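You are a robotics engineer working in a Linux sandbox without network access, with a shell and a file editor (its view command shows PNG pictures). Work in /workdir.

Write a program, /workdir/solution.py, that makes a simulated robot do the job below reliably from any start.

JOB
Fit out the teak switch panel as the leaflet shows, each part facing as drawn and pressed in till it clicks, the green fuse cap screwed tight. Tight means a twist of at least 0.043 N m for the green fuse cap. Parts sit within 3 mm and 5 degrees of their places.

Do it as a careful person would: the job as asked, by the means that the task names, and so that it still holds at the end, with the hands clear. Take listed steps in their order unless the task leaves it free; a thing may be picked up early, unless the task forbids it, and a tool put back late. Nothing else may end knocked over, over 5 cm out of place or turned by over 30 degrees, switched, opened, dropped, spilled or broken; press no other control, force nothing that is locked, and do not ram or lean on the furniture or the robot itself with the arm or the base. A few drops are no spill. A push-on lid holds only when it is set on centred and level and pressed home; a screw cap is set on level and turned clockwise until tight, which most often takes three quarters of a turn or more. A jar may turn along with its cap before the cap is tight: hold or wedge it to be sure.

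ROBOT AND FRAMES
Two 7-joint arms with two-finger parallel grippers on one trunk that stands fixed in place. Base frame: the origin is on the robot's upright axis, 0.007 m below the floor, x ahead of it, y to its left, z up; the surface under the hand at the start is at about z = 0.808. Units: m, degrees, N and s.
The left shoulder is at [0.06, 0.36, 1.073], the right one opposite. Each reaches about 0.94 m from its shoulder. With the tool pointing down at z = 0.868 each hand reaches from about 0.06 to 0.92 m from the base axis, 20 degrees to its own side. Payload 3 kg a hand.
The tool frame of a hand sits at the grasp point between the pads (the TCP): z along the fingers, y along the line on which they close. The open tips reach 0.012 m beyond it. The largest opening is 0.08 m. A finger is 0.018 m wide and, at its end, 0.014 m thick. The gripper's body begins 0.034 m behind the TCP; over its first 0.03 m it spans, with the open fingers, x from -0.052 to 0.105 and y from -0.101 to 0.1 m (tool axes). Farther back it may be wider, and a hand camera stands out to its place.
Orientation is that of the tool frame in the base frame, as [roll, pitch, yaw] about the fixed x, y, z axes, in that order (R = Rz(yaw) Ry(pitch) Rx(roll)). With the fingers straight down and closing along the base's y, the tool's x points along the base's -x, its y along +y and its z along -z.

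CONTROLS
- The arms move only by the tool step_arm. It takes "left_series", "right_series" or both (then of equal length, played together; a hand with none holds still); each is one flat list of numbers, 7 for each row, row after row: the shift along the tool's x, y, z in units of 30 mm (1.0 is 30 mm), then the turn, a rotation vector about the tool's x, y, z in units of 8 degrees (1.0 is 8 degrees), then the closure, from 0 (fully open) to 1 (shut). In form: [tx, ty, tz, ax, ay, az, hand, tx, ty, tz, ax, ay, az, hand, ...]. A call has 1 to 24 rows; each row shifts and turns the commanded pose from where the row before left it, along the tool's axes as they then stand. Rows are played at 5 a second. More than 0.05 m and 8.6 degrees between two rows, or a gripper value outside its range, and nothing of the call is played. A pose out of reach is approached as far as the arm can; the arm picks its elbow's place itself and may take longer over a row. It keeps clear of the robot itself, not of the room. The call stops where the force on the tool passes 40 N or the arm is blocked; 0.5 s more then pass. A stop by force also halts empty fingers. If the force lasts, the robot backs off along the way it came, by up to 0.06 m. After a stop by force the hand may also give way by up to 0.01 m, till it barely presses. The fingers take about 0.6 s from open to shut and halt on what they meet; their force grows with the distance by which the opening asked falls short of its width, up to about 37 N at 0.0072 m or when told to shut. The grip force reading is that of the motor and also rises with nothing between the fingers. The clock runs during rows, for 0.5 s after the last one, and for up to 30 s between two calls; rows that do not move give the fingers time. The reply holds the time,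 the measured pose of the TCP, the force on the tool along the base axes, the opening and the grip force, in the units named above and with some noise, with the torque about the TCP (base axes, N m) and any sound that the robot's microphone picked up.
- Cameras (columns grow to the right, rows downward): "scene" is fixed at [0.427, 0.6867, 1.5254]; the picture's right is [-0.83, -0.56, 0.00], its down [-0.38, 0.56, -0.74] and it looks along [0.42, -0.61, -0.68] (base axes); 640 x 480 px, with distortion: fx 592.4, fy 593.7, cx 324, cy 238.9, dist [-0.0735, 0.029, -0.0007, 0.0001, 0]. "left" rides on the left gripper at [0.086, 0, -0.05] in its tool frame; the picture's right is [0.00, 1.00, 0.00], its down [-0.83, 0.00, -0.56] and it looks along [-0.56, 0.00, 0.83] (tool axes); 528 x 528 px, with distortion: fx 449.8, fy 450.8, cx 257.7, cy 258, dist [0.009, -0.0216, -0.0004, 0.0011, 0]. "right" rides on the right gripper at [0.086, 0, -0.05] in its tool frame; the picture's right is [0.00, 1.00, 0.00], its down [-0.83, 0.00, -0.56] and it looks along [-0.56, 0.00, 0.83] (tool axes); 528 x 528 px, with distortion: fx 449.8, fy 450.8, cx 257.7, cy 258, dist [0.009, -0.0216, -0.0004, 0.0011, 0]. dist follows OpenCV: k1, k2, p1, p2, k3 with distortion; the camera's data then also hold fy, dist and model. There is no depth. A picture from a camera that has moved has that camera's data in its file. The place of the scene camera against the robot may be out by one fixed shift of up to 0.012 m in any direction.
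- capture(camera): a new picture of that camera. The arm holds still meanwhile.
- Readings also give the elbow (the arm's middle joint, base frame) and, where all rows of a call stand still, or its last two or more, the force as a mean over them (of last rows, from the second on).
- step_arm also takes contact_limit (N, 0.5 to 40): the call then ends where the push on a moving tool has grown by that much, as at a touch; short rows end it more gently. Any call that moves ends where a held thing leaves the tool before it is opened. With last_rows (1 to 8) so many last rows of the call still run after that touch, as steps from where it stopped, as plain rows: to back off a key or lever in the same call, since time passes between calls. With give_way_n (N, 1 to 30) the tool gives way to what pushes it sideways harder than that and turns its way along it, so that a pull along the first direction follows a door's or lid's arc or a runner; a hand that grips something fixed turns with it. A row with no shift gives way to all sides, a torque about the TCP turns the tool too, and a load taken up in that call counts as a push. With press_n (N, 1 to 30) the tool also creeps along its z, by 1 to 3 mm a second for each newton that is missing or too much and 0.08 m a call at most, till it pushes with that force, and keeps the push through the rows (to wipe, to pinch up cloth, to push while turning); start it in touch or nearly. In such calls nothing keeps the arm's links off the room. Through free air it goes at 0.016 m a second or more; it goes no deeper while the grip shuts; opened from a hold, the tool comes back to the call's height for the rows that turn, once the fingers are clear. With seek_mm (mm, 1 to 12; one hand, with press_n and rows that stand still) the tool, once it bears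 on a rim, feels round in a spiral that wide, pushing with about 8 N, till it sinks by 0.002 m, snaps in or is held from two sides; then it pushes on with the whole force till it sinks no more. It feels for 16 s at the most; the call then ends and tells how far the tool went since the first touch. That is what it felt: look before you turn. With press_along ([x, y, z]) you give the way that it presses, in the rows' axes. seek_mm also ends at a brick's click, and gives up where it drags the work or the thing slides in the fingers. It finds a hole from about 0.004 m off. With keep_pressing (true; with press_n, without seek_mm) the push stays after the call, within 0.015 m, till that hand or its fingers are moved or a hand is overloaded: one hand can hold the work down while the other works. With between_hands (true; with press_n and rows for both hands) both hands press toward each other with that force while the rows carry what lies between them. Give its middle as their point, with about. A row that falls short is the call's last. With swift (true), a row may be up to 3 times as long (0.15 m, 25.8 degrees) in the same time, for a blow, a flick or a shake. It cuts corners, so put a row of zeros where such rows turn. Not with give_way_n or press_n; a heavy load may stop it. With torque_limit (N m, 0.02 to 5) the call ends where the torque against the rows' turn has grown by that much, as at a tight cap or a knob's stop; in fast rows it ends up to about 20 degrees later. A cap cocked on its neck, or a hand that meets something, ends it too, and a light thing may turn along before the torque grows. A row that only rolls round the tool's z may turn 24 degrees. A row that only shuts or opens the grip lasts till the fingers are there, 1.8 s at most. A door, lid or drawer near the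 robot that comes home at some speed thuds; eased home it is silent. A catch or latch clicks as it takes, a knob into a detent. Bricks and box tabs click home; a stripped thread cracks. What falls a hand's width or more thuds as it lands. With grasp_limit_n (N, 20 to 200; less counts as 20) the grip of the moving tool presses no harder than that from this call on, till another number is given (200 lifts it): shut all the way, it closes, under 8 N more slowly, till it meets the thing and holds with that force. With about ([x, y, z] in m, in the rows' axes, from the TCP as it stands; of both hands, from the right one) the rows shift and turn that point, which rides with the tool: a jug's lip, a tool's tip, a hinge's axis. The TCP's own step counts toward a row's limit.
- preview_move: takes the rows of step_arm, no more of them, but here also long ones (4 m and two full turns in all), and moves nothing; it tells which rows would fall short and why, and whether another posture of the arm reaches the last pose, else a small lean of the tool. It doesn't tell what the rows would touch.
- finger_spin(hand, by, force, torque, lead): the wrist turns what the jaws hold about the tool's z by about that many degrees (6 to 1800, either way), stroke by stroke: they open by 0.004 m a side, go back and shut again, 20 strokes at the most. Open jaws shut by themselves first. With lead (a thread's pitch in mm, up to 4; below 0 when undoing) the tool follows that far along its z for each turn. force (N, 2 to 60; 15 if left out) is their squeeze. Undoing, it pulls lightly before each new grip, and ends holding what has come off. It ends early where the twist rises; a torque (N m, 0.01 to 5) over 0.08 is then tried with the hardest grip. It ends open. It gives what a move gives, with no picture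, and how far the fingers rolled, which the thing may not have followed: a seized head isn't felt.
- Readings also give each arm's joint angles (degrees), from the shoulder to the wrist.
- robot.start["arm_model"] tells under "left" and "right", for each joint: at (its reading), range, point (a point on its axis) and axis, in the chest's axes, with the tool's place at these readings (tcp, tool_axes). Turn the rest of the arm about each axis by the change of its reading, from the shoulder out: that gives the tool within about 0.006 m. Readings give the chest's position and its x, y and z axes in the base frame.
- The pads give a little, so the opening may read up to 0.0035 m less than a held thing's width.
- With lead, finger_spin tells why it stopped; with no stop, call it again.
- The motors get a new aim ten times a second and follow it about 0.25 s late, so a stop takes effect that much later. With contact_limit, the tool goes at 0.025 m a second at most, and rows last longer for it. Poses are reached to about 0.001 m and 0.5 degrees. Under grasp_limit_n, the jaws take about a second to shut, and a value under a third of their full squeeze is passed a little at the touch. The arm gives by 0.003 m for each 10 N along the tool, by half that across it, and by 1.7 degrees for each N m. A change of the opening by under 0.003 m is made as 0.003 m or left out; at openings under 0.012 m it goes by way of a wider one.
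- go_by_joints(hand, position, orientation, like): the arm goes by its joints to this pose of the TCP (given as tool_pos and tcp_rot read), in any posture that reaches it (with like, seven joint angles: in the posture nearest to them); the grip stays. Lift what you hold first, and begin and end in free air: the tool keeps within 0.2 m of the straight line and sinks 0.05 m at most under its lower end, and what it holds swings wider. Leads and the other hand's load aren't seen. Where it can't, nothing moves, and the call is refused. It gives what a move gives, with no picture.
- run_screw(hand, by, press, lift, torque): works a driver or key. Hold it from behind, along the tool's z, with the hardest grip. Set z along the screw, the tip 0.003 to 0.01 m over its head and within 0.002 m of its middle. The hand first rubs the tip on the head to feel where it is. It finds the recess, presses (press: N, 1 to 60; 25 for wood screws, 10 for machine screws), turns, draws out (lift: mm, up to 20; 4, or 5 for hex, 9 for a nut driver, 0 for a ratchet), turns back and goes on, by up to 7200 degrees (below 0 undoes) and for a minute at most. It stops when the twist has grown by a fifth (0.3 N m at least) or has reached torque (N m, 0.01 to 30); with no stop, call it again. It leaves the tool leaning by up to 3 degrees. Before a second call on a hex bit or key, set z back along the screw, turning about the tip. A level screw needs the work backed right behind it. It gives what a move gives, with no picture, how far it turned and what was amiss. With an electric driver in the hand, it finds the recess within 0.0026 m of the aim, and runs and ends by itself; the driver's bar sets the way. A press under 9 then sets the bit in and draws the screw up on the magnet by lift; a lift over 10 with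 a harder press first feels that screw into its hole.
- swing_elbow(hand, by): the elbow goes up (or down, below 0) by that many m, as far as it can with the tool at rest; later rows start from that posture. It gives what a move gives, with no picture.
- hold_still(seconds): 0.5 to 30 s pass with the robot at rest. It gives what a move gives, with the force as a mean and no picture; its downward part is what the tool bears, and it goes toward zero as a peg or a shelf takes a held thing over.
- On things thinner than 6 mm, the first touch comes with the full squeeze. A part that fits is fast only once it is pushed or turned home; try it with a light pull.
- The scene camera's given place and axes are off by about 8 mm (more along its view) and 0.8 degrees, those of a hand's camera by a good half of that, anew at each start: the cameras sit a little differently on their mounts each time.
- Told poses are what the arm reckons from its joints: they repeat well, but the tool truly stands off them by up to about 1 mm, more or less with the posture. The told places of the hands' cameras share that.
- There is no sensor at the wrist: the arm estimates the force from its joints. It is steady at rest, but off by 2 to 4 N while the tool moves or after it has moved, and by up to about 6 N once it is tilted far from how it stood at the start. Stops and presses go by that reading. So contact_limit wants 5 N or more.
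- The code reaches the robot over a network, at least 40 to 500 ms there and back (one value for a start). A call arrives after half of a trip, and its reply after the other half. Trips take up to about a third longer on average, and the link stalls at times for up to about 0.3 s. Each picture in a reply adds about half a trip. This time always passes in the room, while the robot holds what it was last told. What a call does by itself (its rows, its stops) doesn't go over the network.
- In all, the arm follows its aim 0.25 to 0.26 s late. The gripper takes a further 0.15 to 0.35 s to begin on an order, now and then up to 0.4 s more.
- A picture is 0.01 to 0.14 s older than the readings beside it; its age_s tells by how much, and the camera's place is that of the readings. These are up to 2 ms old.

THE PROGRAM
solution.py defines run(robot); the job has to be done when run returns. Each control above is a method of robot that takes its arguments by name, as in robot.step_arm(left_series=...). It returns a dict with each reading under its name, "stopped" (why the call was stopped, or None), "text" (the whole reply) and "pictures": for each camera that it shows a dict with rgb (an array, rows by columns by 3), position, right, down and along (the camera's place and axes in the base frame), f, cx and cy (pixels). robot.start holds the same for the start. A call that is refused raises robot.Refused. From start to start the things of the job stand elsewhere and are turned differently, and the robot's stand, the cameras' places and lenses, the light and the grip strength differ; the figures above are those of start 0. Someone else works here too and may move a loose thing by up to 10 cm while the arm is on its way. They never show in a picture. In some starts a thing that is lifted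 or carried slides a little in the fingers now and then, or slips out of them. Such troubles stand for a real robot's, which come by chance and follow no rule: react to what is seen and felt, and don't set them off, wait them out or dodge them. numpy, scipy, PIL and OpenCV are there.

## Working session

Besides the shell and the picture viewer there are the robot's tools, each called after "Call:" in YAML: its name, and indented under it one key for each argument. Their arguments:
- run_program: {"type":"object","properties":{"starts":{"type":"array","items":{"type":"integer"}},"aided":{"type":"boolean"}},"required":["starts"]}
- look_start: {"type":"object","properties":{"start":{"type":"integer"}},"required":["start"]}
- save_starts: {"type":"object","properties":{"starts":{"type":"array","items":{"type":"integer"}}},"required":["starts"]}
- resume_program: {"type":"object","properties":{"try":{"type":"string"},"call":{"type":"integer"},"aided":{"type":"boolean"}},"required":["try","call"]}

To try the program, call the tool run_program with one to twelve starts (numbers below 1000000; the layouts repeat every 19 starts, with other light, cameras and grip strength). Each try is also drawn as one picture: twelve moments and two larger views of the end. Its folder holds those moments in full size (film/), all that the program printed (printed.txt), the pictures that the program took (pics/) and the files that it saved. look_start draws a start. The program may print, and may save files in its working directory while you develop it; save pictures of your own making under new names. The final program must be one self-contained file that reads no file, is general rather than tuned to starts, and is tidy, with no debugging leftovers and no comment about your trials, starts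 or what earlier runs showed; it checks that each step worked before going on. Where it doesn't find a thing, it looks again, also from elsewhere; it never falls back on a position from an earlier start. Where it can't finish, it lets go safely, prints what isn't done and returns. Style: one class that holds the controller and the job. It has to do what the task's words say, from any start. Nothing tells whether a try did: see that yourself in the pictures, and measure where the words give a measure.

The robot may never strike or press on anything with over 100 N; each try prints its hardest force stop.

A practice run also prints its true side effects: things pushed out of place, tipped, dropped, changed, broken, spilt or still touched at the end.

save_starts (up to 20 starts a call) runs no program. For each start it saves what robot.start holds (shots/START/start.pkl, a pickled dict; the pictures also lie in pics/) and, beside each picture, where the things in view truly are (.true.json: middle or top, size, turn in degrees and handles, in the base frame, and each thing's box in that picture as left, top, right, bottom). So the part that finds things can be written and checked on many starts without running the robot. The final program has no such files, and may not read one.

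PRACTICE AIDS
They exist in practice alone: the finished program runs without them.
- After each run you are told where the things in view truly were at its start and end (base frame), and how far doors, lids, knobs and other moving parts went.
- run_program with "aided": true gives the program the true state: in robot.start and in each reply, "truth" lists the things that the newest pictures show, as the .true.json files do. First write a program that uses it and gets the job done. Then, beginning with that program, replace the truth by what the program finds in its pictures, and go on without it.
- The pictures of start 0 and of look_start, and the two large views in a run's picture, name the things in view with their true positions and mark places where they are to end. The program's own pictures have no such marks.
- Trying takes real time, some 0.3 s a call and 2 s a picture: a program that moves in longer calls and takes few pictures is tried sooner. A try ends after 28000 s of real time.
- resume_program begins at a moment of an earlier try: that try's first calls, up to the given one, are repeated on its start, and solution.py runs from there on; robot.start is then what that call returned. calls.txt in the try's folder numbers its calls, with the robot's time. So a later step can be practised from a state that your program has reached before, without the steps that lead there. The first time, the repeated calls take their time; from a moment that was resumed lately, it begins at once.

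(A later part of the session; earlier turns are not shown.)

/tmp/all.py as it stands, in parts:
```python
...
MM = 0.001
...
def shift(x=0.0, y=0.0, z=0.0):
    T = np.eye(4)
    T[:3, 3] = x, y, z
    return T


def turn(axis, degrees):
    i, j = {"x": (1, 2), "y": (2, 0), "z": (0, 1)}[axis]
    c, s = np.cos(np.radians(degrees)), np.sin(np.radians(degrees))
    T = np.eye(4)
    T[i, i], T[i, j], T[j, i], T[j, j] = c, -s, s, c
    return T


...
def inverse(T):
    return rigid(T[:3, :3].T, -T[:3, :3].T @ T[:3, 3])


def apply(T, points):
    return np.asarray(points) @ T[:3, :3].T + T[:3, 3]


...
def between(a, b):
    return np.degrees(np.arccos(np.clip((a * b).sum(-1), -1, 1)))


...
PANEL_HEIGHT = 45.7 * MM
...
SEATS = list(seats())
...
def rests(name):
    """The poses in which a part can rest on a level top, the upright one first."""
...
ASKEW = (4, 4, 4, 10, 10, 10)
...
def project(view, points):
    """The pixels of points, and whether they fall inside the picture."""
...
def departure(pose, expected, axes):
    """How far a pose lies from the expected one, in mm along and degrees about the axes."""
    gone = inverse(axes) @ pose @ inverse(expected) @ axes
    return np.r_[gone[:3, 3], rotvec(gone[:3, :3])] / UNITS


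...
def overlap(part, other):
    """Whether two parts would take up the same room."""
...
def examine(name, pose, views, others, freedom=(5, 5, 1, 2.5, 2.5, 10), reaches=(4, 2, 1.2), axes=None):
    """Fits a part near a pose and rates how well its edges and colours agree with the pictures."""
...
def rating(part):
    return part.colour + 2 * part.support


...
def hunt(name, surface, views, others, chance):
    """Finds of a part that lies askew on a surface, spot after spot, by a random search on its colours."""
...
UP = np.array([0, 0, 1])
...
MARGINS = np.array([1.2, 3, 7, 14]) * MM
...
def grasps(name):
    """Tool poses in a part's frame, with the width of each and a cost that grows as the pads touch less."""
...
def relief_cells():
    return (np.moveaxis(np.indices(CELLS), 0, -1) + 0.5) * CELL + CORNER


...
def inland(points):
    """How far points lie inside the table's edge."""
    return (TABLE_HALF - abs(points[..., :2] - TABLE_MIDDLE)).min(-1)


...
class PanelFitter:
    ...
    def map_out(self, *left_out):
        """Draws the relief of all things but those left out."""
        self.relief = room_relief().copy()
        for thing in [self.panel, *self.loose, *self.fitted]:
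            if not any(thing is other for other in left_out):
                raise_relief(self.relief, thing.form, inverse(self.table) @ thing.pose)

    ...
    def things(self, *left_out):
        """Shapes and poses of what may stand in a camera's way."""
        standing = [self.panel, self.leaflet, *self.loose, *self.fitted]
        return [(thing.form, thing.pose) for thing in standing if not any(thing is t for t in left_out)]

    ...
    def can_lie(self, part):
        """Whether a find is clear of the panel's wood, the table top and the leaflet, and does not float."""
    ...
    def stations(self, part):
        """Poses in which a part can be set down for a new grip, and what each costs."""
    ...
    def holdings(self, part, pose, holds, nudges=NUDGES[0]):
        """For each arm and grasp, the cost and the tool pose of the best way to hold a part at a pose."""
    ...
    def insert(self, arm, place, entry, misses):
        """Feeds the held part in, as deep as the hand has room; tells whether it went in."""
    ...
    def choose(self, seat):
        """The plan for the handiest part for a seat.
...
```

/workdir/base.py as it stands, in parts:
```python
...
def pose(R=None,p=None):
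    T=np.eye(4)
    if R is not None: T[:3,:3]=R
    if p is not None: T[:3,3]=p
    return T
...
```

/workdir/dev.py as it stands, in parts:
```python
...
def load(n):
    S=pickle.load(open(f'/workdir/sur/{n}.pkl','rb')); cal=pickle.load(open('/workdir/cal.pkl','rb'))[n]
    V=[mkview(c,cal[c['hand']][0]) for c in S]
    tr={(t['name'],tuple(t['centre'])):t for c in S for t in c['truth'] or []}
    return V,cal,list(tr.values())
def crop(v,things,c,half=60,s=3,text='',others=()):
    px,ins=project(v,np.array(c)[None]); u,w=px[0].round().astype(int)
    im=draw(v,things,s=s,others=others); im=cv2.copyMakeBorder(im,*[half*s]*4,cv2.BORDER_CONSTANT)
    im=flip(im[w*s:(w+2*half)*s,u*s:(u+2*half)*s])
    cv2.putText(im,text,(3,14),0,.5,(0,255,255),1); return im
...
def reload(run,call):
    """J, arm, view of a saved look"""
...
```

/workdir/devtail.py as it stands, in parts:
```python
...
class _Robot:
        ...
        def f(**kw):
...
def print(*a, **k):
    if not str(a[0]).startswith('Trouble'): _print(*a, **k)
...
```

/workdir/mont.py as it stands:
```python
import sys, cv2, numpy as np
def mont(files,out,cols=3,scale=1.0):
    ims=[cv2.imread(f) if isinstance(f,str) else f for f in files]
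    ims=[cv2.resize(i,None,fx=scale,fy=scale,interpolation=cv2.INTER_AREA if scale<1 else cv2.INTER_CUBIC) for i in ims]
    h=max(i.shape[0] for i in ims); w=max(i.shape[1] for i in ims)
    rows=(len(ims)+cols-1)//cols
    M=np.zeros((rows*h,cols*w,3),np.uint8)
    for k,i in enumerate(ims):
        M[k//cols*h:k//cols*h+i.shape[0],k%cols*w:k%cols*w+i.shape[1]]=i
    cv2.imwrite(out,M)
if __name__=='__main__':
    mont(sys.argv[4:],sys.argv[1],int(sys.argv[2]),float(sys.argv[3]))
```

View /tmp/a.png

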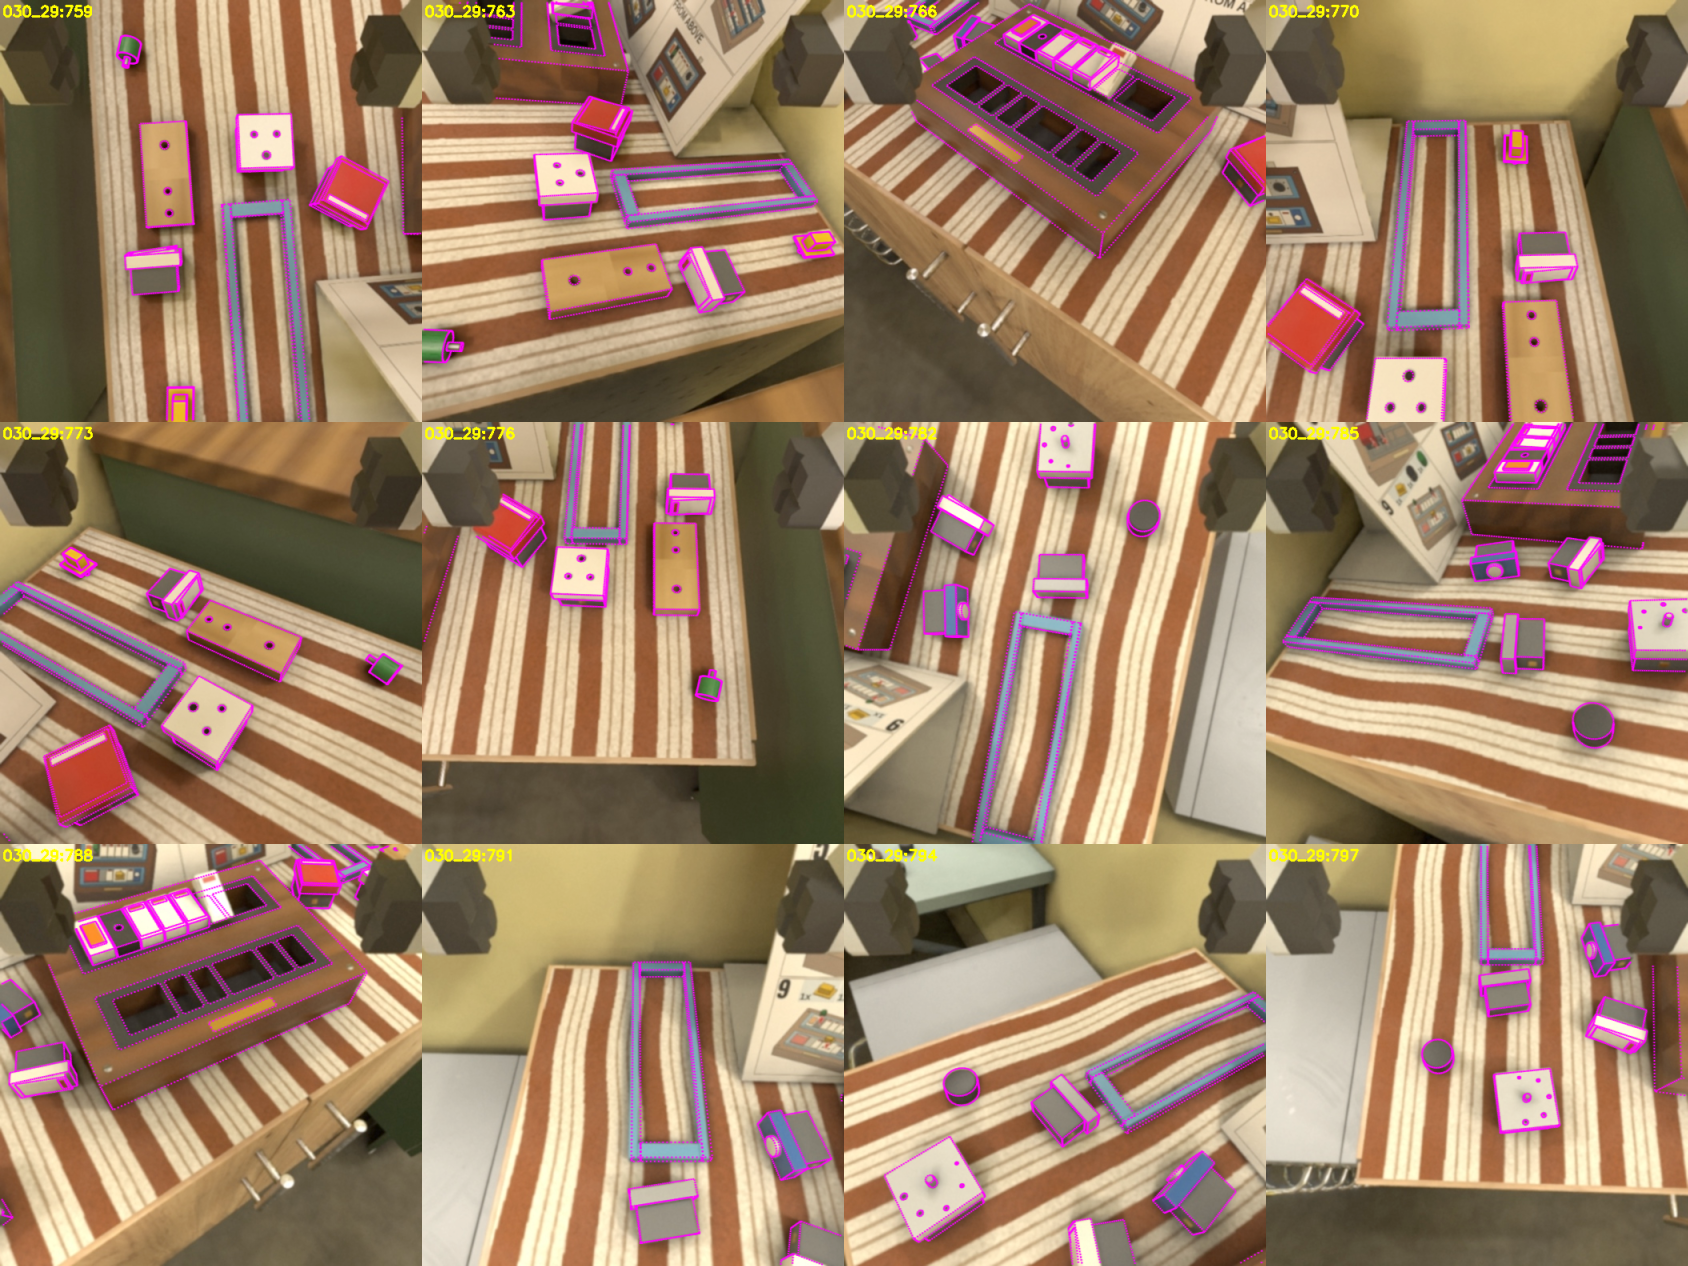

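```bash
cd /workdir && sed -n '70,$p' dev.py; cat t_clear.py; cat > /tmp/q.py <<'E'
from dev import *
J,arm,v=reload('030_start19',1614)
p=[p for p in J.loose if p.name=='socket guard'][0]
print([round(r[2,2],2) for r in rests(p.name)], [r[2,:3].round(2) for r in rests(p.name)])
J.map_out(p); holds,w,f=grasps(p.name)
picks,tools=J.holdings(p,p.pose,holds); picks+=f
k=np.argsort(picks.min(0)); print(np.isfinite(picks).sum(), (picks<20).sum())
for i in k[:6]: print(picks[:,i],w[i],holds[i][:3,3]/MM,holds[i][:3,2])
ok=picks.min(0)<20
print('approach range',np.unique(np.round(between(holds[ok][:,:3,2],UP))))
st,fees=J.stations(p)
for r in np.unique(np.round([s[2,2] for s in st],2)):
    c=np.array([J.holdings(p,s,holds)[0] for s in st if abs(s[2,2]-r)<.01][:24])
    print(r,len(c),(c+picks).min(),np.unique(np.round(between(holds[(c.min((0,1))<20)&(w>.03)][:,:3,2],UP))))
E
python /tmp/q.py 2>&1 || PYTHONPATH=. python /tmp/q.py
```

```text
def reload(run,call):
    """J, arm, view of a saved look"""
    d=pickle.load(open(f'/workdir/runs/{run}/v{call:04d}.pkl','rb')); st=d['state']
    J=PanelFitter.__new__(PanelFitter); J.seats=list(seats()); J.sounds=''; J.chance=np.random.default_rng(0); J.balks=0
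    fat=lambda x: Record(**x,views=[],form=SHAPES[x['name']])
    J.loose=[fat(x) for x in st['loose']]; J.fitted=[fat(x) for x in st['fitted']]
    J.arms=[Record(**dict(a,held=a['held'] and fat(a['held']))) for a in st['arms']]
    J.panel=None
    if st['panel'] is not None: J.set_room(st['table'] @ shift(z=PANEL_HEIGHT) if 'table' in st else st['panel']); J.panel.pose = st['panel']; J.map_out()
    arm=[a for a in J.arms if a.name==d['hand']][0]; v=d['view']
    if not hasattr(arm,'creams'):
        for f in sorted(glob.glob(f'/workdir/runs/{run}/v*.pkl'))[11:23]:
            e=pickle.load(open(f,'rb'))
            if e['hand']==arm.name: arm.creams=getattr(arm,'creams',[])+[a['light'] for a in e['state']['arms'] if a['name']==arm.name]
    C=v['tool']@arm.told_mount
    pic=dict(rgb=cv2.imdecode(d['jpg'],1),position=C[:3,3],right=C[:3,0],down=C[:3,1],along=C[:3,2],f=v['fx'],fy=v['fy'],cx=v['cx'],cy=v['cy'],dist=v['dist'])
    J.robot=Record(capture=lambda camera:{'text':'','pictures':{camera:pic}}); J.reply={arm.name+'_opening':d['opening']}
    g=cv2.GaussianBlur; cv2.GaussianBlur=lambda a,*k:a
    try: view=J.look(arm)
    finally: cv2.GaussianBlur=g
    return J,arm,view
def paints_seen(form,pose,view,others=()):
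    pts,nor=apply(pose,form.dot),form.dot_normal@pose[:3,:3].T; eye=view.pose[:3,3]
    px,ins=project(view,pts); idx=np.flatnonzero(ins&((unit(eye-pts)*nor).sum(1)>.15)); idx=idx[~hidden(pts[idx],eye,[(form,pose),*view.fingers,*others])]
    if not len(idx): return
    t=sample(view.tones,px[idx]); m=shaded(form.dot_paint,nor)[idx]
    key=np.c_[form.dot_paint[idx],(nor[idx]*2).round()]
    for k in np.unique(key,axis=0):
        g=(key==k).all(1)
        if g.sum()>2: print('   ',list(PAINTS)[int(k[0])],k[1:],g.sum(),np.median(t[g],0).round(2),m[g][0][:3].round(2),evidence(t[g],m[g]).mean().round(2))
def restate(run,seat):
    st=pickle.load(open(f'/workdir/runs/{run}/s{seat:02d}.pkl','rb'))
    J=PanelFitter.__new__(PanelFitter); J.sounds=''; J.chance=np.random.default_rng(0); J.balks=0
    fat=lambda x: Record(**x,form=SHAPES[x['name']])
    J.loose=[fat(x) for x in st['loose']]; J.fitted=[fat(x) for x in st['fitted']]
    J.arms=[Record(**dict(a,held=a['held'] and fat(a['held']))) for a in st['arms']]
    J.set_room(st['table'] @ shift(z=PANEL_HEIGHT)); J.panel.pose = st['panel']; J.map_out()
    return J
"""t_clear.py run call: what is nearest to the hand at the planned pick"""
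from dev import *
J,arm,v=reload(sys.argv[1],int(sys.argv[2])); seat=SEATS[len(J.fitted)]
plan=J.choose(seat); T=plan.pick; print(plan.cost,plan.arm.name,T[:3,3]/MM,(inverse(J.table)@T).round(3))
st=posture(arm,T[None]); print(st.leeway.T)
op=opening_for(T,apply(plan.part.pose,plan.part.form.corners))
for nm,P in (('finger',finger_points(np.array([op]))[0]),('body',BODY_POINTS),('wrist',apply(inverse(T),np.vstack([st.wrist+k*st.hinge+BALL_POINTS for k in (-.05,0,.05)])))):
    W=apply(T,P); r=[(W[:,2].min()-J.table[2,3],'table',P[W[:,2].argmin()])]
    for t in [J.panel,J.leaflet,*J.loose,*J.fitted]:
        if t is plan.part: continue
        d=np.min([depth(h,apply(inverse(t.pose),W)) for h in t.form.hulls],0); r.append((d.min(),getattr(t,'name','leaflet'),P[d.argmin()]))
    print(nm,[(round(a/MM,1),b,(c/MM).round().tolist()) for a,b,c in sorted(r,key=lambda x:x[0])[:2]])
[np.float64(1.0), np.float64(0.75), np.float64(0.49), np.float64(-0.38), np.float64(-0.38), np.float64(-1.0)] [array([0., 0., 1.]), array([-0.67,  0.  ,  0.75]), array([-0.  ,  0.87,  0.49]), array([-0.93,  0.  , -0.38]), array([-0.  , -0.93, -0.38]), array([-0.,  0., -1.])]
232 230
[0.954   inf] 0.0112 [-0.   -3.5  -0.41] [-0. -0.  1.]
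[0.954   inf] 0.0112 [ 0.    3.5  -0.41] [-0. -0.  1.]
[1.035   inf] 0.0112 [ 0.    0.   -0.41] [-0. -0.  1.]
[1.213   inf] 0.0112 [ 0.    3.5  -4.91] [-0. -0.  1.]
[1.213   inf] 0.0112 [-0.   -3.5  -4.91] [-0. -0.  1.]
[1.322   inf] 0.0212 [ 0.    0.   -0.41] [-0.  0.  1.]
approach range [ 0. 10. 20. 30. 40. 50.]
-0.38 24 4.884767595126434 [ 20.  30.  40.  50.  60.  70.  80.  90. 100. 110. 120. 125.]
0.49 24 inf []
0.75 24 inf [ 90. 100. 110. 120. 125. 130. 140. 145. 150. 160. 170. 180.]
1.0 24 inf [125. 130. 140. 145. 150. 160. 170. 180.]
```

```bash
cd /workdir && cat > /tmp/q.py <<'E'
import sys; sys.path.insert(0,'/workdir')
from dev import *
J,arm,v=reload('030_start19',1614)
p=[p for p in J.loose if p.name=='socket guard'][0]
t=time.time(); plan=J.plan(p,SEATS[15]); print(plan.cost,time.time()-t, plan.place[2,2], [len(a.mishaps) for a in J.arms])
for c in (1606,):
  J,arm,v=reload('030_start19',c)
  print([(q.name,(apply(inverse(J.table),q.pose[:3,3])/MM).round()) for q in J.loose])
J,arm,v=reload('030_start19',1614); J.balks=0
print([(q.name,(apply(inverse(J.table),q.pose[:3,3])/MM).round(),q.pose[2,2].round(2)) for q in J.loose])
plan=J.choose(SEATS[15]); print(plan.cost)
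J.map_out(p); holds,w,f=grasps(p.name)
st,fees=J.stations(p); ups=np.round([s[2,2]+.001*(abs(s[2,1])>.5) for s in st],3)
C={r:np.min([J.holdings(p,s,holds)[0] for s,u in zip(st,ups) if u==r],axis=(0,1)) for r in np.unique(ups)}
for a in C: print(a,{float(b):(round((C[a]+C[b]+f).min(),1).item(),f[(C[a]+C[b]+f).argmin()].round(1).item()) for b in C})
E
python /tmp/q.py; python t_clear.py 030_start28 592;  grep -A8 "review #592" runs/030_start28/log.txt | cut -c1-150
```

```text
inf 2.263014078140259 0.9999999725758837 [3, 1]
[('block', array([   2., -335.,   14.])), ('knob', array([ 84., 334.,  -1.])), ('fuse cap', array([ 134., -287.,    9.]))]
[('block', array([   2., -335.,   14.]), np.float64(1.0)), ('socket guard', array([ -51., -268.,   16.]), np.float64(-1.0)), ('knob', array([ 83., 335.,  -0.]), np.float64(1.0)), ('fuse cap', array([ 134., -287.,    9.]), np.float64(-0.03))]
inf
-0.379 {-0.379: (2.3, 1.8), -0.378: (2.8, 1.8), -0.377: (inf, 2.8), 0.489: (inf, 2.8), 0.746: (2.1, 1.8), 0.747: (2.1, 1.8), 0.999: (5.4, 3.4), 1.0: (6.2, 3.4)}
-0.378 {-0.379: (2.8, 1.8), -0.378: (1.1, 0.7), -0.377: (1.1, 0.7), 0.489: (0.9, 0.7), 0.746: (2.6, 1.8), 0.747: (2.6, 1.8), 0.999: (5.9, 3.4), 1.0: (2.4, 1.1)}
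-0.377 {-0.379: (inf, 2.8), -0.378: (1.1, 0.7), -0.377: (1.1, 0.7), 0.489: (0.9, 0.7), 0.746: (inf, 2.8), 0.747: (inf, 2.8), 0.999: (inf, 2.8), 1.0: (2.9, 1.1)}
0.489 {-0.379: (inf, 2.8), -0.378: (0.9, 0.7), -0.377: (0.9, 0.7), 0.489: (0.4, 0.4), 0.746: (inf, 2.8), 0.747: (inf, 2.8), 0.999: (2.9, 0.7), 1.0: (0.7, 0.7)}
0.746 {-0.379: (2.1, 1.8), -0.378: (2.6, 1.8), -0.377: (inf, 2.8), 0.489: (inf, 2.8), 0.746: (0.9, 0.9), 0.747: (1.1, 0.9), 0.999: (1.3, 0.7), 1.0: (0.9, 0.9)}
0.747 {-0.379: (2.1, 1.8), -0.378: (2.6, 1.8), -0.377: (inf, 2.8), 0.489: (inf, 2.8), 0.746: (1.1, 0.9), 0.747: (1.3, 1.3), 0.999: (1.5, 0.7), 1.0: (1.1, 0.7)}
0.999 {-0.379: (5.4, 3.4), -0.378: (5.9, 3.4), -0.377: (inf, 2.8), 0.489: (2.9, 0.7), 0.746: (1.3, 0.7), 0.747: (1.5, 0.7), 0.999: (1.5, 0.7), 1.0: (1.1, 0.7)}
1.0 {-0.379: (6.2, 3.4), -0.378: (2.4, 1.1), -0.377: (2.9, 1.1), 0.489: (0.7, 0.7), 0.746: (0.9, 0.9), 0.747: (1.1, 0.7), 0.999: (1.1, 0.7), 1.0: (0.5, 0.5)}
6.234212619867077 left [726.043  74.258 873.33 ] [[-0.161  0.945  0.287 -0.004]
 [ 0.651 -0.117  0.75   0.018]
 [ 0.742  0.307 -0.596  0.073]
 [ 0.     0.     0.     1.   ]]
[[1.284 3.586 1.992 4.837]]
finger [(np.float64(2.8), 'panel', [-9.0, -41.0, 9.0]), (np.float64(11.4), 'switch', [-7.0, 27.0, 12.0])]
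body [(np.float64(7.8), 'panel', [-19.0, -84.0, -34.0]), (np.float64(19.7), 'switch', [-38.0, 17.0, -45.0])]
wrist [(np.float64(104.0), 'panel', [7.0, -106.0, -174.0]), (np.float64(125.9), 'main switch', [8.0, -74.0, -172.0])]
   review #592 switch [ 0.1  0.5 -0.3 -0.3 -0.7 -0.4] sup 0.56 col 0.96 
   #595  l CL [726.5  74.4 891. ] F [ 1.  -2.8  2.4] op 53.7 TOUCH7
  !! pick #596 the fingers met something over the switch
  #636 swing_elbow r [ 44.  30. -35.  92.  19.  59.  66.] [ 37.  28. -27.  92.  14.  58.  69.] moved 0.2 
 survey: missing {}  #640 cpu 272
  pick #640 left switch [ 0.4 30.1 63. ] cost 7.3 w 45/54 36 > 55v [-57.7 311.2  22. ] tcp [0.  9.7 8. ]
   review #645 switch [-0.1  0.7  0.1 -1.1  0.1 -0.6] sup 0.58 col 0.95 
   #648  l CL [726.9  79.2 891.3] F [ 1.3 -1.8  1.8] op 53.7 TOUCH7
  !! pick #649 the fingers met something over the switch
```

```bash
cd /workdir && cat ed.py; cat src/c_vision.py | sed -n '1,140p'; grep -n "^ASKEW\|^PATCH" src/*.py; for r in runs/030*; do grep -H "survey: missing {'" $r/log.txt | head -2 | cut -c1-150; done; grep -h "survey: missing {} [a-z]" runs/030*/log.txt | cut -c20-120 | tr '\n' '|'
```

```text
def sub(f,a,b):
    f='/workdir/'+f; s=open(f).read(); assert s.count(a)==1,(f,a,s.count(a)); open(f,'w').write(s.replace(a,b))
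def redef(f,name,text):
    """replace a def (top level or method) by text"""
    import re
    f='/workdir/'+f; s=open(f).read()
    m=re.search(r'^( *)def %s\(.*?(?=\n+^(?:\1)?\S|\n*\Z)'%name,s,re.S|re.M); assert m,(f,name)
    open(f,'w').write(s[:m.start()]+text.strip('\n')+s[m.end():])
# Pictures.

PATCH = 10
ASKEW = (4, 4, 4, 10, 10, 10)


def camera_pose(picture):
    u, _, v = np.linalg.svd(np.transpose([picture["right"], picture["down"], picture["along"]]))
    return rigid(u @ v, picture["position"])


def project(view, points):
    """The pixels of points, and whether they fall inside the picture."""
    p = (points - view.pose[:3, 3]) @ view.pose[:3, :3]
    z = np.maximum(p[..., 2], 0.01)
    x, y = np.clip(p[..., 0] / z, -1, 1), np.clip(p[..., 1] / z, -1, 1)
    k1, k2, p1, p2, k3 = view.dist
    r = x * x + y * y
    gain = 1 + r * (k1 + r * (k2 + r * k3))
    u = view.fx * (x * gain + 2 * p1 * x * y + p2 * (r + 2 * x * x)) + view.cx
    v = view.fy * (y * gain + 2 * p2 * x * y + p1 * (r + 2 * y * y)) + view.cy
    rows, columns = view.rgb.shape[:2]
    inside = (z > 0.01) & (u > 2) & (u < columns - 3) & (v > 2) & (v < rows - 3)
    return np.stack([u, v], -1), inside


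def sample(image, pixels):
    grid = pixels.reshape(-1, pixels.shape[-2], 2).astype(np.float32)
    values = cv2.remap(image, grid, None, cv2.INTER_LINEAR, borderMode=cv2.BORDER_REPLICATE)
    return values.reshape(pixels.shape[:-1] + image.shape[2:])


def hidden(points, eye, things):
    """Which points are covered, as seen from the eye, by any of the (shape, pose) pairs."""
    covered = np.zeros(len(points), bool)
    for form, pose in things:
        back = inverse(pose)
        p, e = apply(back, points), apply(back, eye)
        off = np.linalg.norm(np.cross(form.middle - e, unit(p - e)), axis=1)
        near = np.flatnonzero(off < form.radius)
        for planes in form.hulls if len(near) else ():
            start = p[near] @ planes[:, :3].T + planes[:, 3] + 0.25 * MM
            slope = (e - p[near]) @ planes[:, :3].T + 1e-12
            t = -start / slope
            covered[near] |= np.where(slope < 0, t, 0).max(1) < np.where(slope > 0, t, 1).min(1)
    return covered


def visible_edges(form, pose, view, others):
    """Edge points in sight: their colours, places and pixels, and the picture normals that point off the piece."""
    eye = view.pose[:3, 3]
    sight = unit(apply(inverse(pose), eye) - form.edge)
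    facing = np.einsum("nfk,nk->nf", form.edge_faces, sight) > 0
    fold = np.einsum("nk,nk->n", form.edge_faces[:, 0], form.edge_faces[:, 1])
    rounded = (fold > 0.8) & (fold < 0.999)
    points = apply(pose, form.edge)
    pixels, inside = project(view, points)
    index = np.flatnonzero(inside & facing.any(1) & ~(rounded & facing.all(1)))
    index = index[~hidden(points[index], eye, [(form, pose), *view.fingers, *others])]
    ahead = points[index] + 0.2 * MM * form.edge_way[index] @ pose[:3, :3].T
    way = unit(project(view, ahead)[0] - pixels[index]) * np.where(facing[index, :1], 1, -1)
    faces = form.edge_faces[index, 1 - facing[index, 0]] @ pose[:3, :3].T
    return shaded(form.edge_paint[index], faces), points[index], pixels[index], way @ [[0, 1], [-1, 0]]


def edge_candidates(view, pixels, normals, reach, paints):
    """Offsets and strengths of the colour steps along each normal."""
    offsets = np.arange(-reach - 3, reach + 4.0)
    line = pixels[:, None] + offsets[:, None] * normals[:, None]
    along = np.c_[normals[:, 1], -normals[:, 0]][:, None]
    colours = sum(sample(view.rgb, line + k * along) for k in (-1.5, 0, 1.5)) / 3
    change = colours[:, 2:] - colours[:, :-2]
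    change = np.linalg.norm(change - 0.4 * change.mean(-1, keepdims=True), axis=-1)
    before, here, after = change[:, 1:-3], change[:, 2:-2], change[:, 3:-1]
    peak = (here > before) & (here >= after)
    fine = 0.5 * (after - before) / np.where(peak, 2 * here - before - after + 1e-6, np.inf)
    contrast = here / (colours[:, 3:-3].mean(-1) + 40)
    strength = peak * contrast ** 2 / (contrast ** 2 + 0.07 ** 2)
    if view.tones is not None:
        inner = evidence(sample(view.tones, line[:, :-6]), paints[:, None], 1.7, view.close)
        strength *= 0.62 + 0.38 * inner
    return offsets[3:-3] + fine, strength


def fit(form, pose, views, freedom, others=(), axes=None, reaches=(4, 1.5), expected=None):
    """Pulls a shape's edges onto the pictures' edges.

    freedom holds how far the shape may lie from where it is expected, in mm along and in degrees
    about the given axes. The result tells the pose, the share of edge points that found an edge,
    how many were in sight, and how sharply each of the six directions was measured.
    """
    prior = np.diag(1 / np.maximum(freedom, 1e-3) ** 2)
    axes = shift(*apply(pose, form.middle)) if axes is None else axes
    expected = pose if expected is None else expected
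    result = Record(pose=pose, support=0.0, seen=0, sharpness=np.zeros((6, 6)))
    for reach in reaches:
        gone = departure(pose, expected, axes)
        lines = []
        for view in views:
            paints, points, pixels, normals = visible_edges(form, pose, view, others)
            if len(points) < 8:
                continue
            moves = [np.broadcast_to(a, points.shape) for a in axes[:3, :3].T]
            moves += [np.cross(a, points - axes[:3, 3]) for a in axes[:3, :3].T]
            moved = project(view, points + np.array(moves) * UNITS[:, None, None] / 10)[0]
            slopes = 10 * ((moved - pixels) * normals).sum(-1).T
            scale = MM * view.fx / np.linalg.norm(points.mean(0) - view.pose[:3, 3])
            span, blur = max(reach * scale, 2.5), max(0.27 * scale, 0.8)
            found = edge_candidates(view, pixels, normals, int(span + 2), paints)
            lines.append((slopes, span, blur, *found))
        if not lines:
            break
        step = np.zeros(6)
        for share in np.linspace(1, 0, 8):
            sharpness, pull, support = np.zeros((6, 6)), np.zeros(6), []
            for slopes, span, blur, offsets, strength in lines:
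                width = blur * (span / 2 / blur) ** share
                nearness = np.exp(-0.5 * ((offsets - (slopes @ step)[:, None]) / width) ** 2)
                weight = strength * nearness
                support.append(weight.max(1))
                weight /= (weight.sum(1, keepdims=True) + 0.25) * 6 * width ** 2
                sharpness += slopes.T @ (slopes * weight.sum(1)[:, None])
                pull += slopes.T @ (weight * offsets).sum(1)
            step = np.linalg.solve(sharpness + prior, pull - prior @ gone)
        pose = axes @ nudge(step * UNITS) @ inverse(axes) @ pose
        support = np.concatenate(support)
        result = Record(pose=pose, support=support.mean(), seen=len(support), sharpness=sharpness)
    return result


def traced(form, pose, view):
    """How much of a shape's edge is in sight, and how much of that is found; edges that coincide count once."""
    paints, _, pixels, normals = visible_edges(form, pose, view, ())
    if len(pixels) == 0:
        return 0, 0
    offsets, strength = edge_candidates(view, pixels, normals, 4, paints)
    apart = pixels[:, None] - pixels
    alike = np.exp(-(apart * normals).sum(-1) ** 2 / 6 - (apart ** 2).sum(-1) / 100)
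    share = 1 / alike.sum(1)
    return share.sum(), share @ (strength * np.exp(-offsets ** 2 / 5)).max(1)
src/c_vision.py:3:PATCH = 10
src/c_vision.py:4:ASKEW = (4, 4, 4, 10, 10, 10)
runs/030_start29/log.txt: survey: missing {'switch': 1}  #841 cpu 406
runs/030_start29/log.txt: survey: missing {'switch': 2} switch 55,-30,46 up1.0 r1.38 #979 cpu 541
runs/030_start30/log.txt: survey: missing {'socket': 1} pilot la 6,-261,44 up0.1 r1.77; fuse hol -50,-166,22 up1.0 r1.51 #178 cpu 168
runs/030_start30/log.txt: survey: missing {'pilot lamp': 1} main swi 16,-193,22 up1.0 r1.55; socket 7,-263,22 up1.0 r1.90 #278 cpu 285
runs/030_start31/log.txt: survey: missing {'fuse cap': 1}  #1836 cpu 656
runs/030_start31/log.txt: survey: missing {'fuse cap': 1}  #1924 cpu 700
 pilot la -48,-177,22 up1.0 r1.88 #133 cpu 66| fuse hol 45,57,61 up1.0 r1.99 #236 cpu 103| switch 9,306,11 up0.1 r1.98 #464 cpu 171| switch -48,306,11 up0.1 r1.81 #530 cpu 214| blank -45,36,61 up1.0 r2.12 #756 cpu 266| switch 11,-238,22 up0.2 r1.88 #827 cpu 285| socket 80,-184,22 up1.0 r2.27; switch 41,-214,11 up0.1 r2.07 #905 cpu 312| switch 49,-208,14 up-0.3 r1.94 #1060 cpu 360| bell pus -38,-80,57 up0.9 r1.71 #1191 cpu 403| cover fr 160,-256,-1 up1.0 r2.33; socket g 10,-177,16 up-0.4 r1.89 #1286 cpu 431|{} fuse cap 134,-288,9 up0.0 r2.02 #1346 cpu 448| socket g 77,-238,7 up0.8 r1.88; knob 83,334,-1 up1.0 r1.49 #1486 cpu 472| socket g 30,-54,74 up-0.4 r1.91 #1546 cpu 490| socket g -51,-268,16 up-1.0 r2.13 #1606 cpu 506| knob 83,334,-1 up1.0 r1.48 #1651 cpu 516| fuse hol 44,58,61 up1.0 r1.62 #183 cpu 73| switch -72,-49,57 up0.1 r2.01 #295 cpu 125| switch -52,272,11 up0.1 r2.08 #425 cpu 167| switch 66,333,10 up0.1 r1.96 #525 cpu 216| cover fr 160,265,-1 up1.0 r2.26; switch -45,-206,12 up0.1 r2.07 #860 cpu 306| switch -46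,-57,61 up1.0 r1.66 #975 cpu 364| bell pus 2,-77,56 up0.1 r1.78 #1101 cpu 409| fuse cap -111,-284,17 up-1.0 r2.00 #1353 cpu 461| fuse cap -66,-280,10 up-0.0 r1.83 #1436 cpu 499| fuse cap 46,50,68 up-0.1 r1.60 #1502 cpu 512| fuse cap 39,59,65 up0.0 r1.82 #1568 cpu 527| fuse hol -47,-326,22 up1.0 r1.85 #198 cpu 86| switch 16,274,23 up1.0 r1.70 #466 cpu 168| switch 32,219,22 up1.0 r1.72 #526 cpu 201| switch -0,30,63 up0.1 r1.77 #586 cpu 241| switch -81,-320,11 up0.1 r1.96 #810 cpu 364| pilot la -47,-176,11 up0.1 r2.02 #159 cpu 83| pilot la 67,78,60 up1.0 r1.67 #274 cpu 128| fuse hol 60,56,61 up1.0 r1.61 #375 cpu 163| switch 62,32,61 up1.0 r1.56 #464 cpu 198| switch -8,178,11 up0.1 r1.97 #645 cpu 264| pilot la 40,14,57 up0.1 r1.86 #324 cpu 322| pilot la -70,-324,11 up0.1 r1.99 #383 cpu 358| switch 42,38,64 up0.9 r1.67 #578 cpu 434| switch 43,38,64 up0.9 r1.70 #638 cpu 460| switch 164,357,11 up0.1 r2.06 #741 cpu 502| switch -68,-209,22 up0.2 r1.82 #884 cpu 576| switch -70,-209,22 up1.0 r1.80 #988 cpu 628| switch 7,-117,67 up1.0 r1.52 #1047 cpu 668| switch -45,11,60 up1.0 r1.61 #1303 cpu 736| cover fr -41,-0,47 up1.0 r2.00 #1580 cpu 802| fuse hol 39,-211,22 up1.0 r1.83 #209 cpu 88| switch 37,226,11 up0.1 r1.99; blank -3,268,22 up1.0 r2.12 #389 cpu 134| regulato 43,-68,47 up1.0 r2.02 #571 cpu 204| blank -46,3,57 up0.1 r2.16 #676 cpu 240| blank -44,35,61 up1.0 r2.16 #750 cpu 259| switch -64,312,10 up0.1 r2.00 #817 cpu 285| switch -0,280,11 up0.1 r2.03 #879 cpu 319| switch 13,268,11 up0.1 r2.14 #936 cpu 346| socket -6,-219,22 up0.2 r1.96 #1065 cpu 392| socket 89,-202,23 up0.1 r2.08 #1129 cpu 419| socket -17,-198,22 up0.1 r2.13 #1190 cpu 447| socket 26,-198,22 up0.1 r2.04 #1249 cpu 476| socket 6,-237,22 up1.0 r2.05 #1322 cpu 506| switch 20,274,11 up0.1 r1.90 #1416 cpu 537| fuse cap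 -115,-258,9 up0.0 r2.06 #1735 cpu 607|
```

```bash
cd /workdir && cat > /tmp/q.py <<'E'
import sys; sys.path.insert(0,'/workdir')
from dev import *
run='030_start29'
C=[k for k in (int(f[-8:-4]) for f in sorted(glob.glob(f'/workdir/runs/{run}/v*.pkl'))) if k<=841][-24:]
J=reload(run,844)[0]; V=[reload(run,k)[2] for k in C]
print(departure(J.panel.pose,J.table@shift(z=PANEL_HEIGHT),J.table))
for t in pickle.load(open(f'/workdir/runs/{run}/v0766.pkl','rb'))['truth']:
    if 'switch' in t['name'] and t['centre'][2]>.85: print(t, apply(inverse(J.table),t['centre'])/MM)
seat=SEATS[5]; t=time.time()
F=[examine('switch',J.panel.pose@seat.place@shift(x*MM,0,z*MM)@turn('y',a),V,J.things(),ASKEW,(4,3,2,1.2)) for a in (-45,-30,-15,15,30,45) for x in(-12,-6,0,6,12) for z in (12,20)]
F.sort(key=rating); print(time.time()-t)
for f in F[-4:]: print(round(rating(f),2),f.support,f.colour,J.can_lie(f),departure(f.pose,J.panel.pose@seat.place,J.panel.pose@seat.place).round(), [overlap(f,o) for o in J.fitted])
J.map_out()
surface = np.dstack([relief_cells(), J.relief[0] - MARGINS[0]])[::2, ::2]
surface[inland(surface) < 0, 2] = 10
for finds in hunt('switch', apply(J.table, surface), V, J.things(), J.chance):
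    f=max(finds,key=rating); print(round(rating(f),2),(apply(inverse(J.table),f.pose[:3,3])/MM).round(),f.pose[2,:3])
f=F[-1]; p=apply(f.pose,f.form.middle)
mont([crop(v,[(f.form,f.pose)],p,55,3,'',J.things()) for v in V if project(v,p[None])[1][0]][:12],'/tmp/a.png',6,.8)
E
python /tmp/q.py
```

```text
[17.274 11.219  0.     0.    -0.    -5.881]
{'name': 'white switch module', 'centre': [0.802, -0.019, 0.859], 'size': [0.022, 0.045, 0.036], 'yaw': -98.0, 'tilt': 31, 'foot_top_z': [0.832, 0.886]} [ 53.475 -26.947  53.958]
10.102513551712036
1.24 0.4814797778121555 0.2722158700559355 True [ -4.   0.  12.  -1. -31.   0.] [False, False, False, False, False]
1.24 0.48143489131317124 0.2723882259226768 True [ -4.   0.  12.  -1. -31.   0.] [False, False, False, False, False]
1.24 0.48154875870707875 0.2723567997837117 True [ -4.   0.  12.  -1. -31.   0.] [False, False, False, False, False]
1.24 0.4824808220308573 0.27220787386690815 True [ -4.   0.  12.  -1. -31.   0.] [False, False, False, False, False]
0.36 [ 86. -26.  22.] [-0.789 -0.412 -0.457]
0.38 [182. 211.  37.] [-0.829 -0.318 -0.46 ]
0.69 [139. 160.  10.] [ 0.721 -0.233  0.652]
0.68 [ 48. -18.  44.] [-0.361 -0.502  0.786]
0.49 [144. 200.   8.] [-0.88  -0.327  0.343]
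```

View /tmp/a.png

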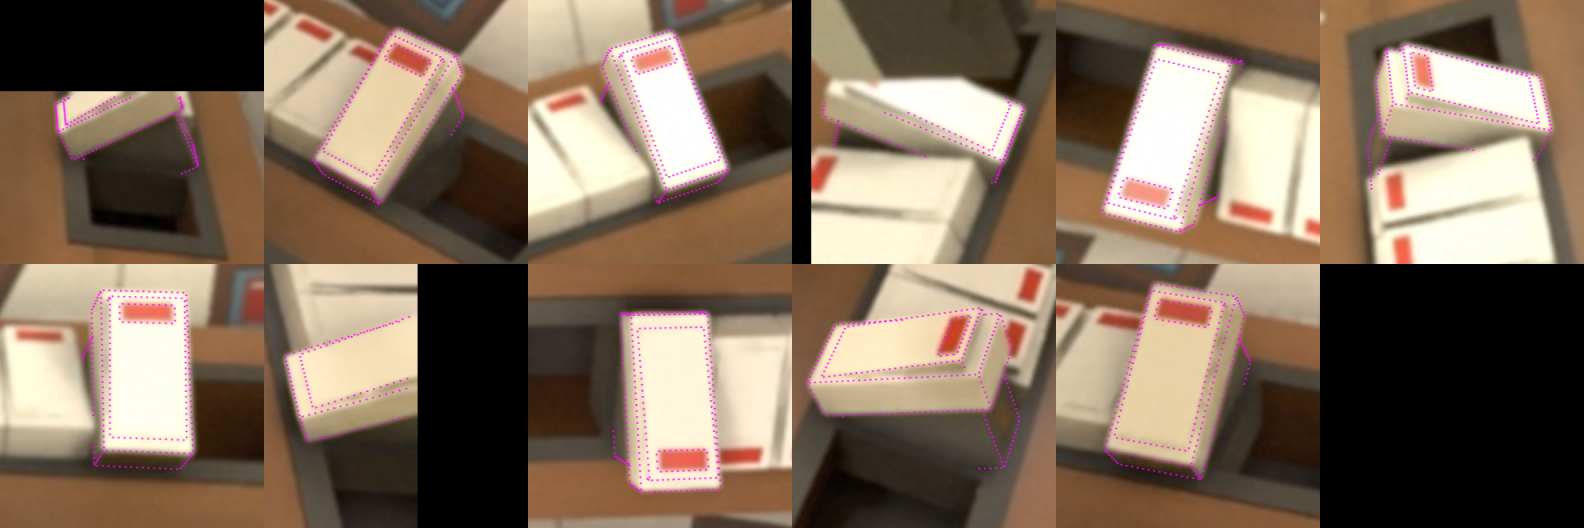

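```bash
cd /workdir && cat > t_slide.py <<'E'
"""t_slide.py run...: when the panel was seen to have moved"""
from dev import *
for run in sorted(r for a in sys.argv[1:] for r in glob.glob(f'runs/{a}*')):
    last=None; out=[]
    for f in sorted(glob.glob(run+'/v*.pkl'))[12:]:
        st=pickle.load(open(f,'rb'))['state']
        d=departure(st['panel'],st['table']@shift(z=PANEL_HEIGHT),st['table'])[[0,1,5]].round()
        if last is not None and abs(d-last).max()>1: out.append('%s %s'%(f[-8:-4],d.astype(int).tolist()))
        last=d
    print(run[5:],'; '.join(out))
E
python t_slide.py 029 030; sed -n '/== seat 0/,/== seat 1/p' runs/030_start29/log.txt | grep -v "^ *#.* CL .*op [0-9.]* $" | grep -v "swing_elbow\|go_by_joints" | cut -c1-170 | sed -n '7,40p'
```

```text
029_start20 
029_start21 
029_start22 0134 [2, 0, -1]; 0321 [0, -3, -3]
029_start23 
029_start24 
029_start25 0580 [1, -1, 0]; 0701 [2, 1, 0]
029_start26 0591 [0, -3, 0]; 0621 [4, -2, 1]
029_start36 0733 [1, 2, 0]; 0772 [1, 0, 0]
030_start19 
030_start27 
030_start28 
030_start29 0239 [1, 2, 0]; 0279 [15, 2, -5]; 0564 [17, 7, -5]; 0721 [17, 11, -6]; 0875 [14, 7, -4]; 0942 [17, 31, -4]; 1373 [17, 25, -1]; 1433 [18, 48, -2]
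030_start30 1091 [-1, 2, 0]; 1120 [1, 0, 0]
030_start31 0587 [2, 0, 0]; 0609 [0, 0, 0]; 1326 [1, 1, 0]
   put #96 [ -23.2 -179.2   11. ] up 0.1 7
  pick #99 right pilot lamp [ -23.8 -178.9   11. ] cost 6.8 w 45/54 30v > 55 final tcp [ 0.  13.8 10.9]
   review #103 pilot lamp [ 0.3  4.2 -0.8  0.1 -0.3  0.6] sup 0.73 col 0.84 
  pick #103 right pilot lamp [ -23.7 -174.6   10.2] cost 6.4 w 45/54 30v > 55 final tcp [ 0.  13.8 10.9]
   review #106 pilot lamp [ 0.1  0.2 -0.   0.1 -0.  -0. ] sup 0.71 col 0.82 
   hold #112 [-0.2 -0.  -1.  -0.3  1.4  0.5] sup 0.77 op 43.9 
   DROPPED pilot lamp [  24.2 -184.    70. ]
  !! carry #116 test drop
 survey: missing {} pilot la -47,-176,11 up0.1 r2.02 #159 cpu 83
  pick #159 left pilot lamp [ -47.1 -175.7   10.8] cost 9.1 w 45/61 26v > 60 final tcp [ 0.  12.2  8.5]
   review #163 pilot lamp [ 0.8  0.7 -0.7  0.4  0.4  0.2] sup 0.59 col 0.85 
   hold #169 [-0.6  0.4 -0.9 -0.3  0.   0.2] sup 0.55 op 45.1 ERR [-0.6  2.7  0.7] tilt 2
   hold #173 [-0.   0.  -0.1 -0.3  0.   0.2] sup 0.52 op 45.1 ERR [-2.9  1.1 -0.6] tilt -13
   sight panel [0.22, 0.09, 0.05, -0.01, 0.03, 0.09] sup 0.19 n 744
   insert #173 59
    steer #180 [797.4 100.8 885.2] [-0.64, 0.22, 0.24, 0.43, -0.0, 0.22]
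    #181  l CL [796.3 100.9 876.5] F [ 0.9 -2.1  1.5] op 45.1 TOUCH15
   MISS
   hold #186 [ 0.  -0.2  0.  -0.7 -0.8  0.9] sup 0.62 op 45.1 ERR [-2.3  0.6 -1.3] tilt -12
   sight panel [0.16, 0.43, 0.02, 0.02, 0.01, 0.09] sup 0.18 n 750
   insert #186 60
    steer #193 [797.2 101.2 885.2] [-0.51, -0.08, 0.42, 0.21, -0.1, 0.18]
    #194  l CL [797.1 101.4 876.8] F [-0.1 -0.9  2.1] op 45.1 TOUCH15
    #196  l {'press_n': 8, 'seek_mm': 3} [793.  103.3 871.9] F [1.8 1.8 8.8] op 45.1 the left tool went since the first touch: [-0.004, 0.0018, -0.0047]
  pick #198 left pilot lamp [38.1 82.8 58.6] cost 0.2 w 45/54 1 > 0 final tcp [0.  0.  8.7]
   review #203 pilot lamp [-0.4 -2.2  0.5  0.6 -1.3 -9.9] sup 0.42 col 0.73 ERR [-3.2 -1.8 -1.3] tilt -13
  pick #203 left pilot lamp [37.8 80.6 59.1] cost 0.2 w 45/54 2 > 0 final tcp [0.  0.  8.7]
   review #206 pilot lamp [ 0.2  0.4  0.1  0.5 -0.9  0.6] sup 0.43 col 0.66 ERR [-2.9 -1.4 -1.2] tilt -12
   SLID #213 [  0.6  -0.4  -1.1 -11.5   0.8  -8.8] sup 0.59 op 47.4 
   hold #217 [-0.1 -0.1 -0.  -0.1  0.1  0. ] sup 0.57 op 47.3 
   sight panel [0.0, 0.0, 0.0, -0.02, 0.0, 0.0] sup 0.29 n 279
   insert #217 12
    steer #224 [797.3  90.3 884.1] [0.27, 0.15, -0.05, 0.11, -0.21, -0.11]
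   MISS
```

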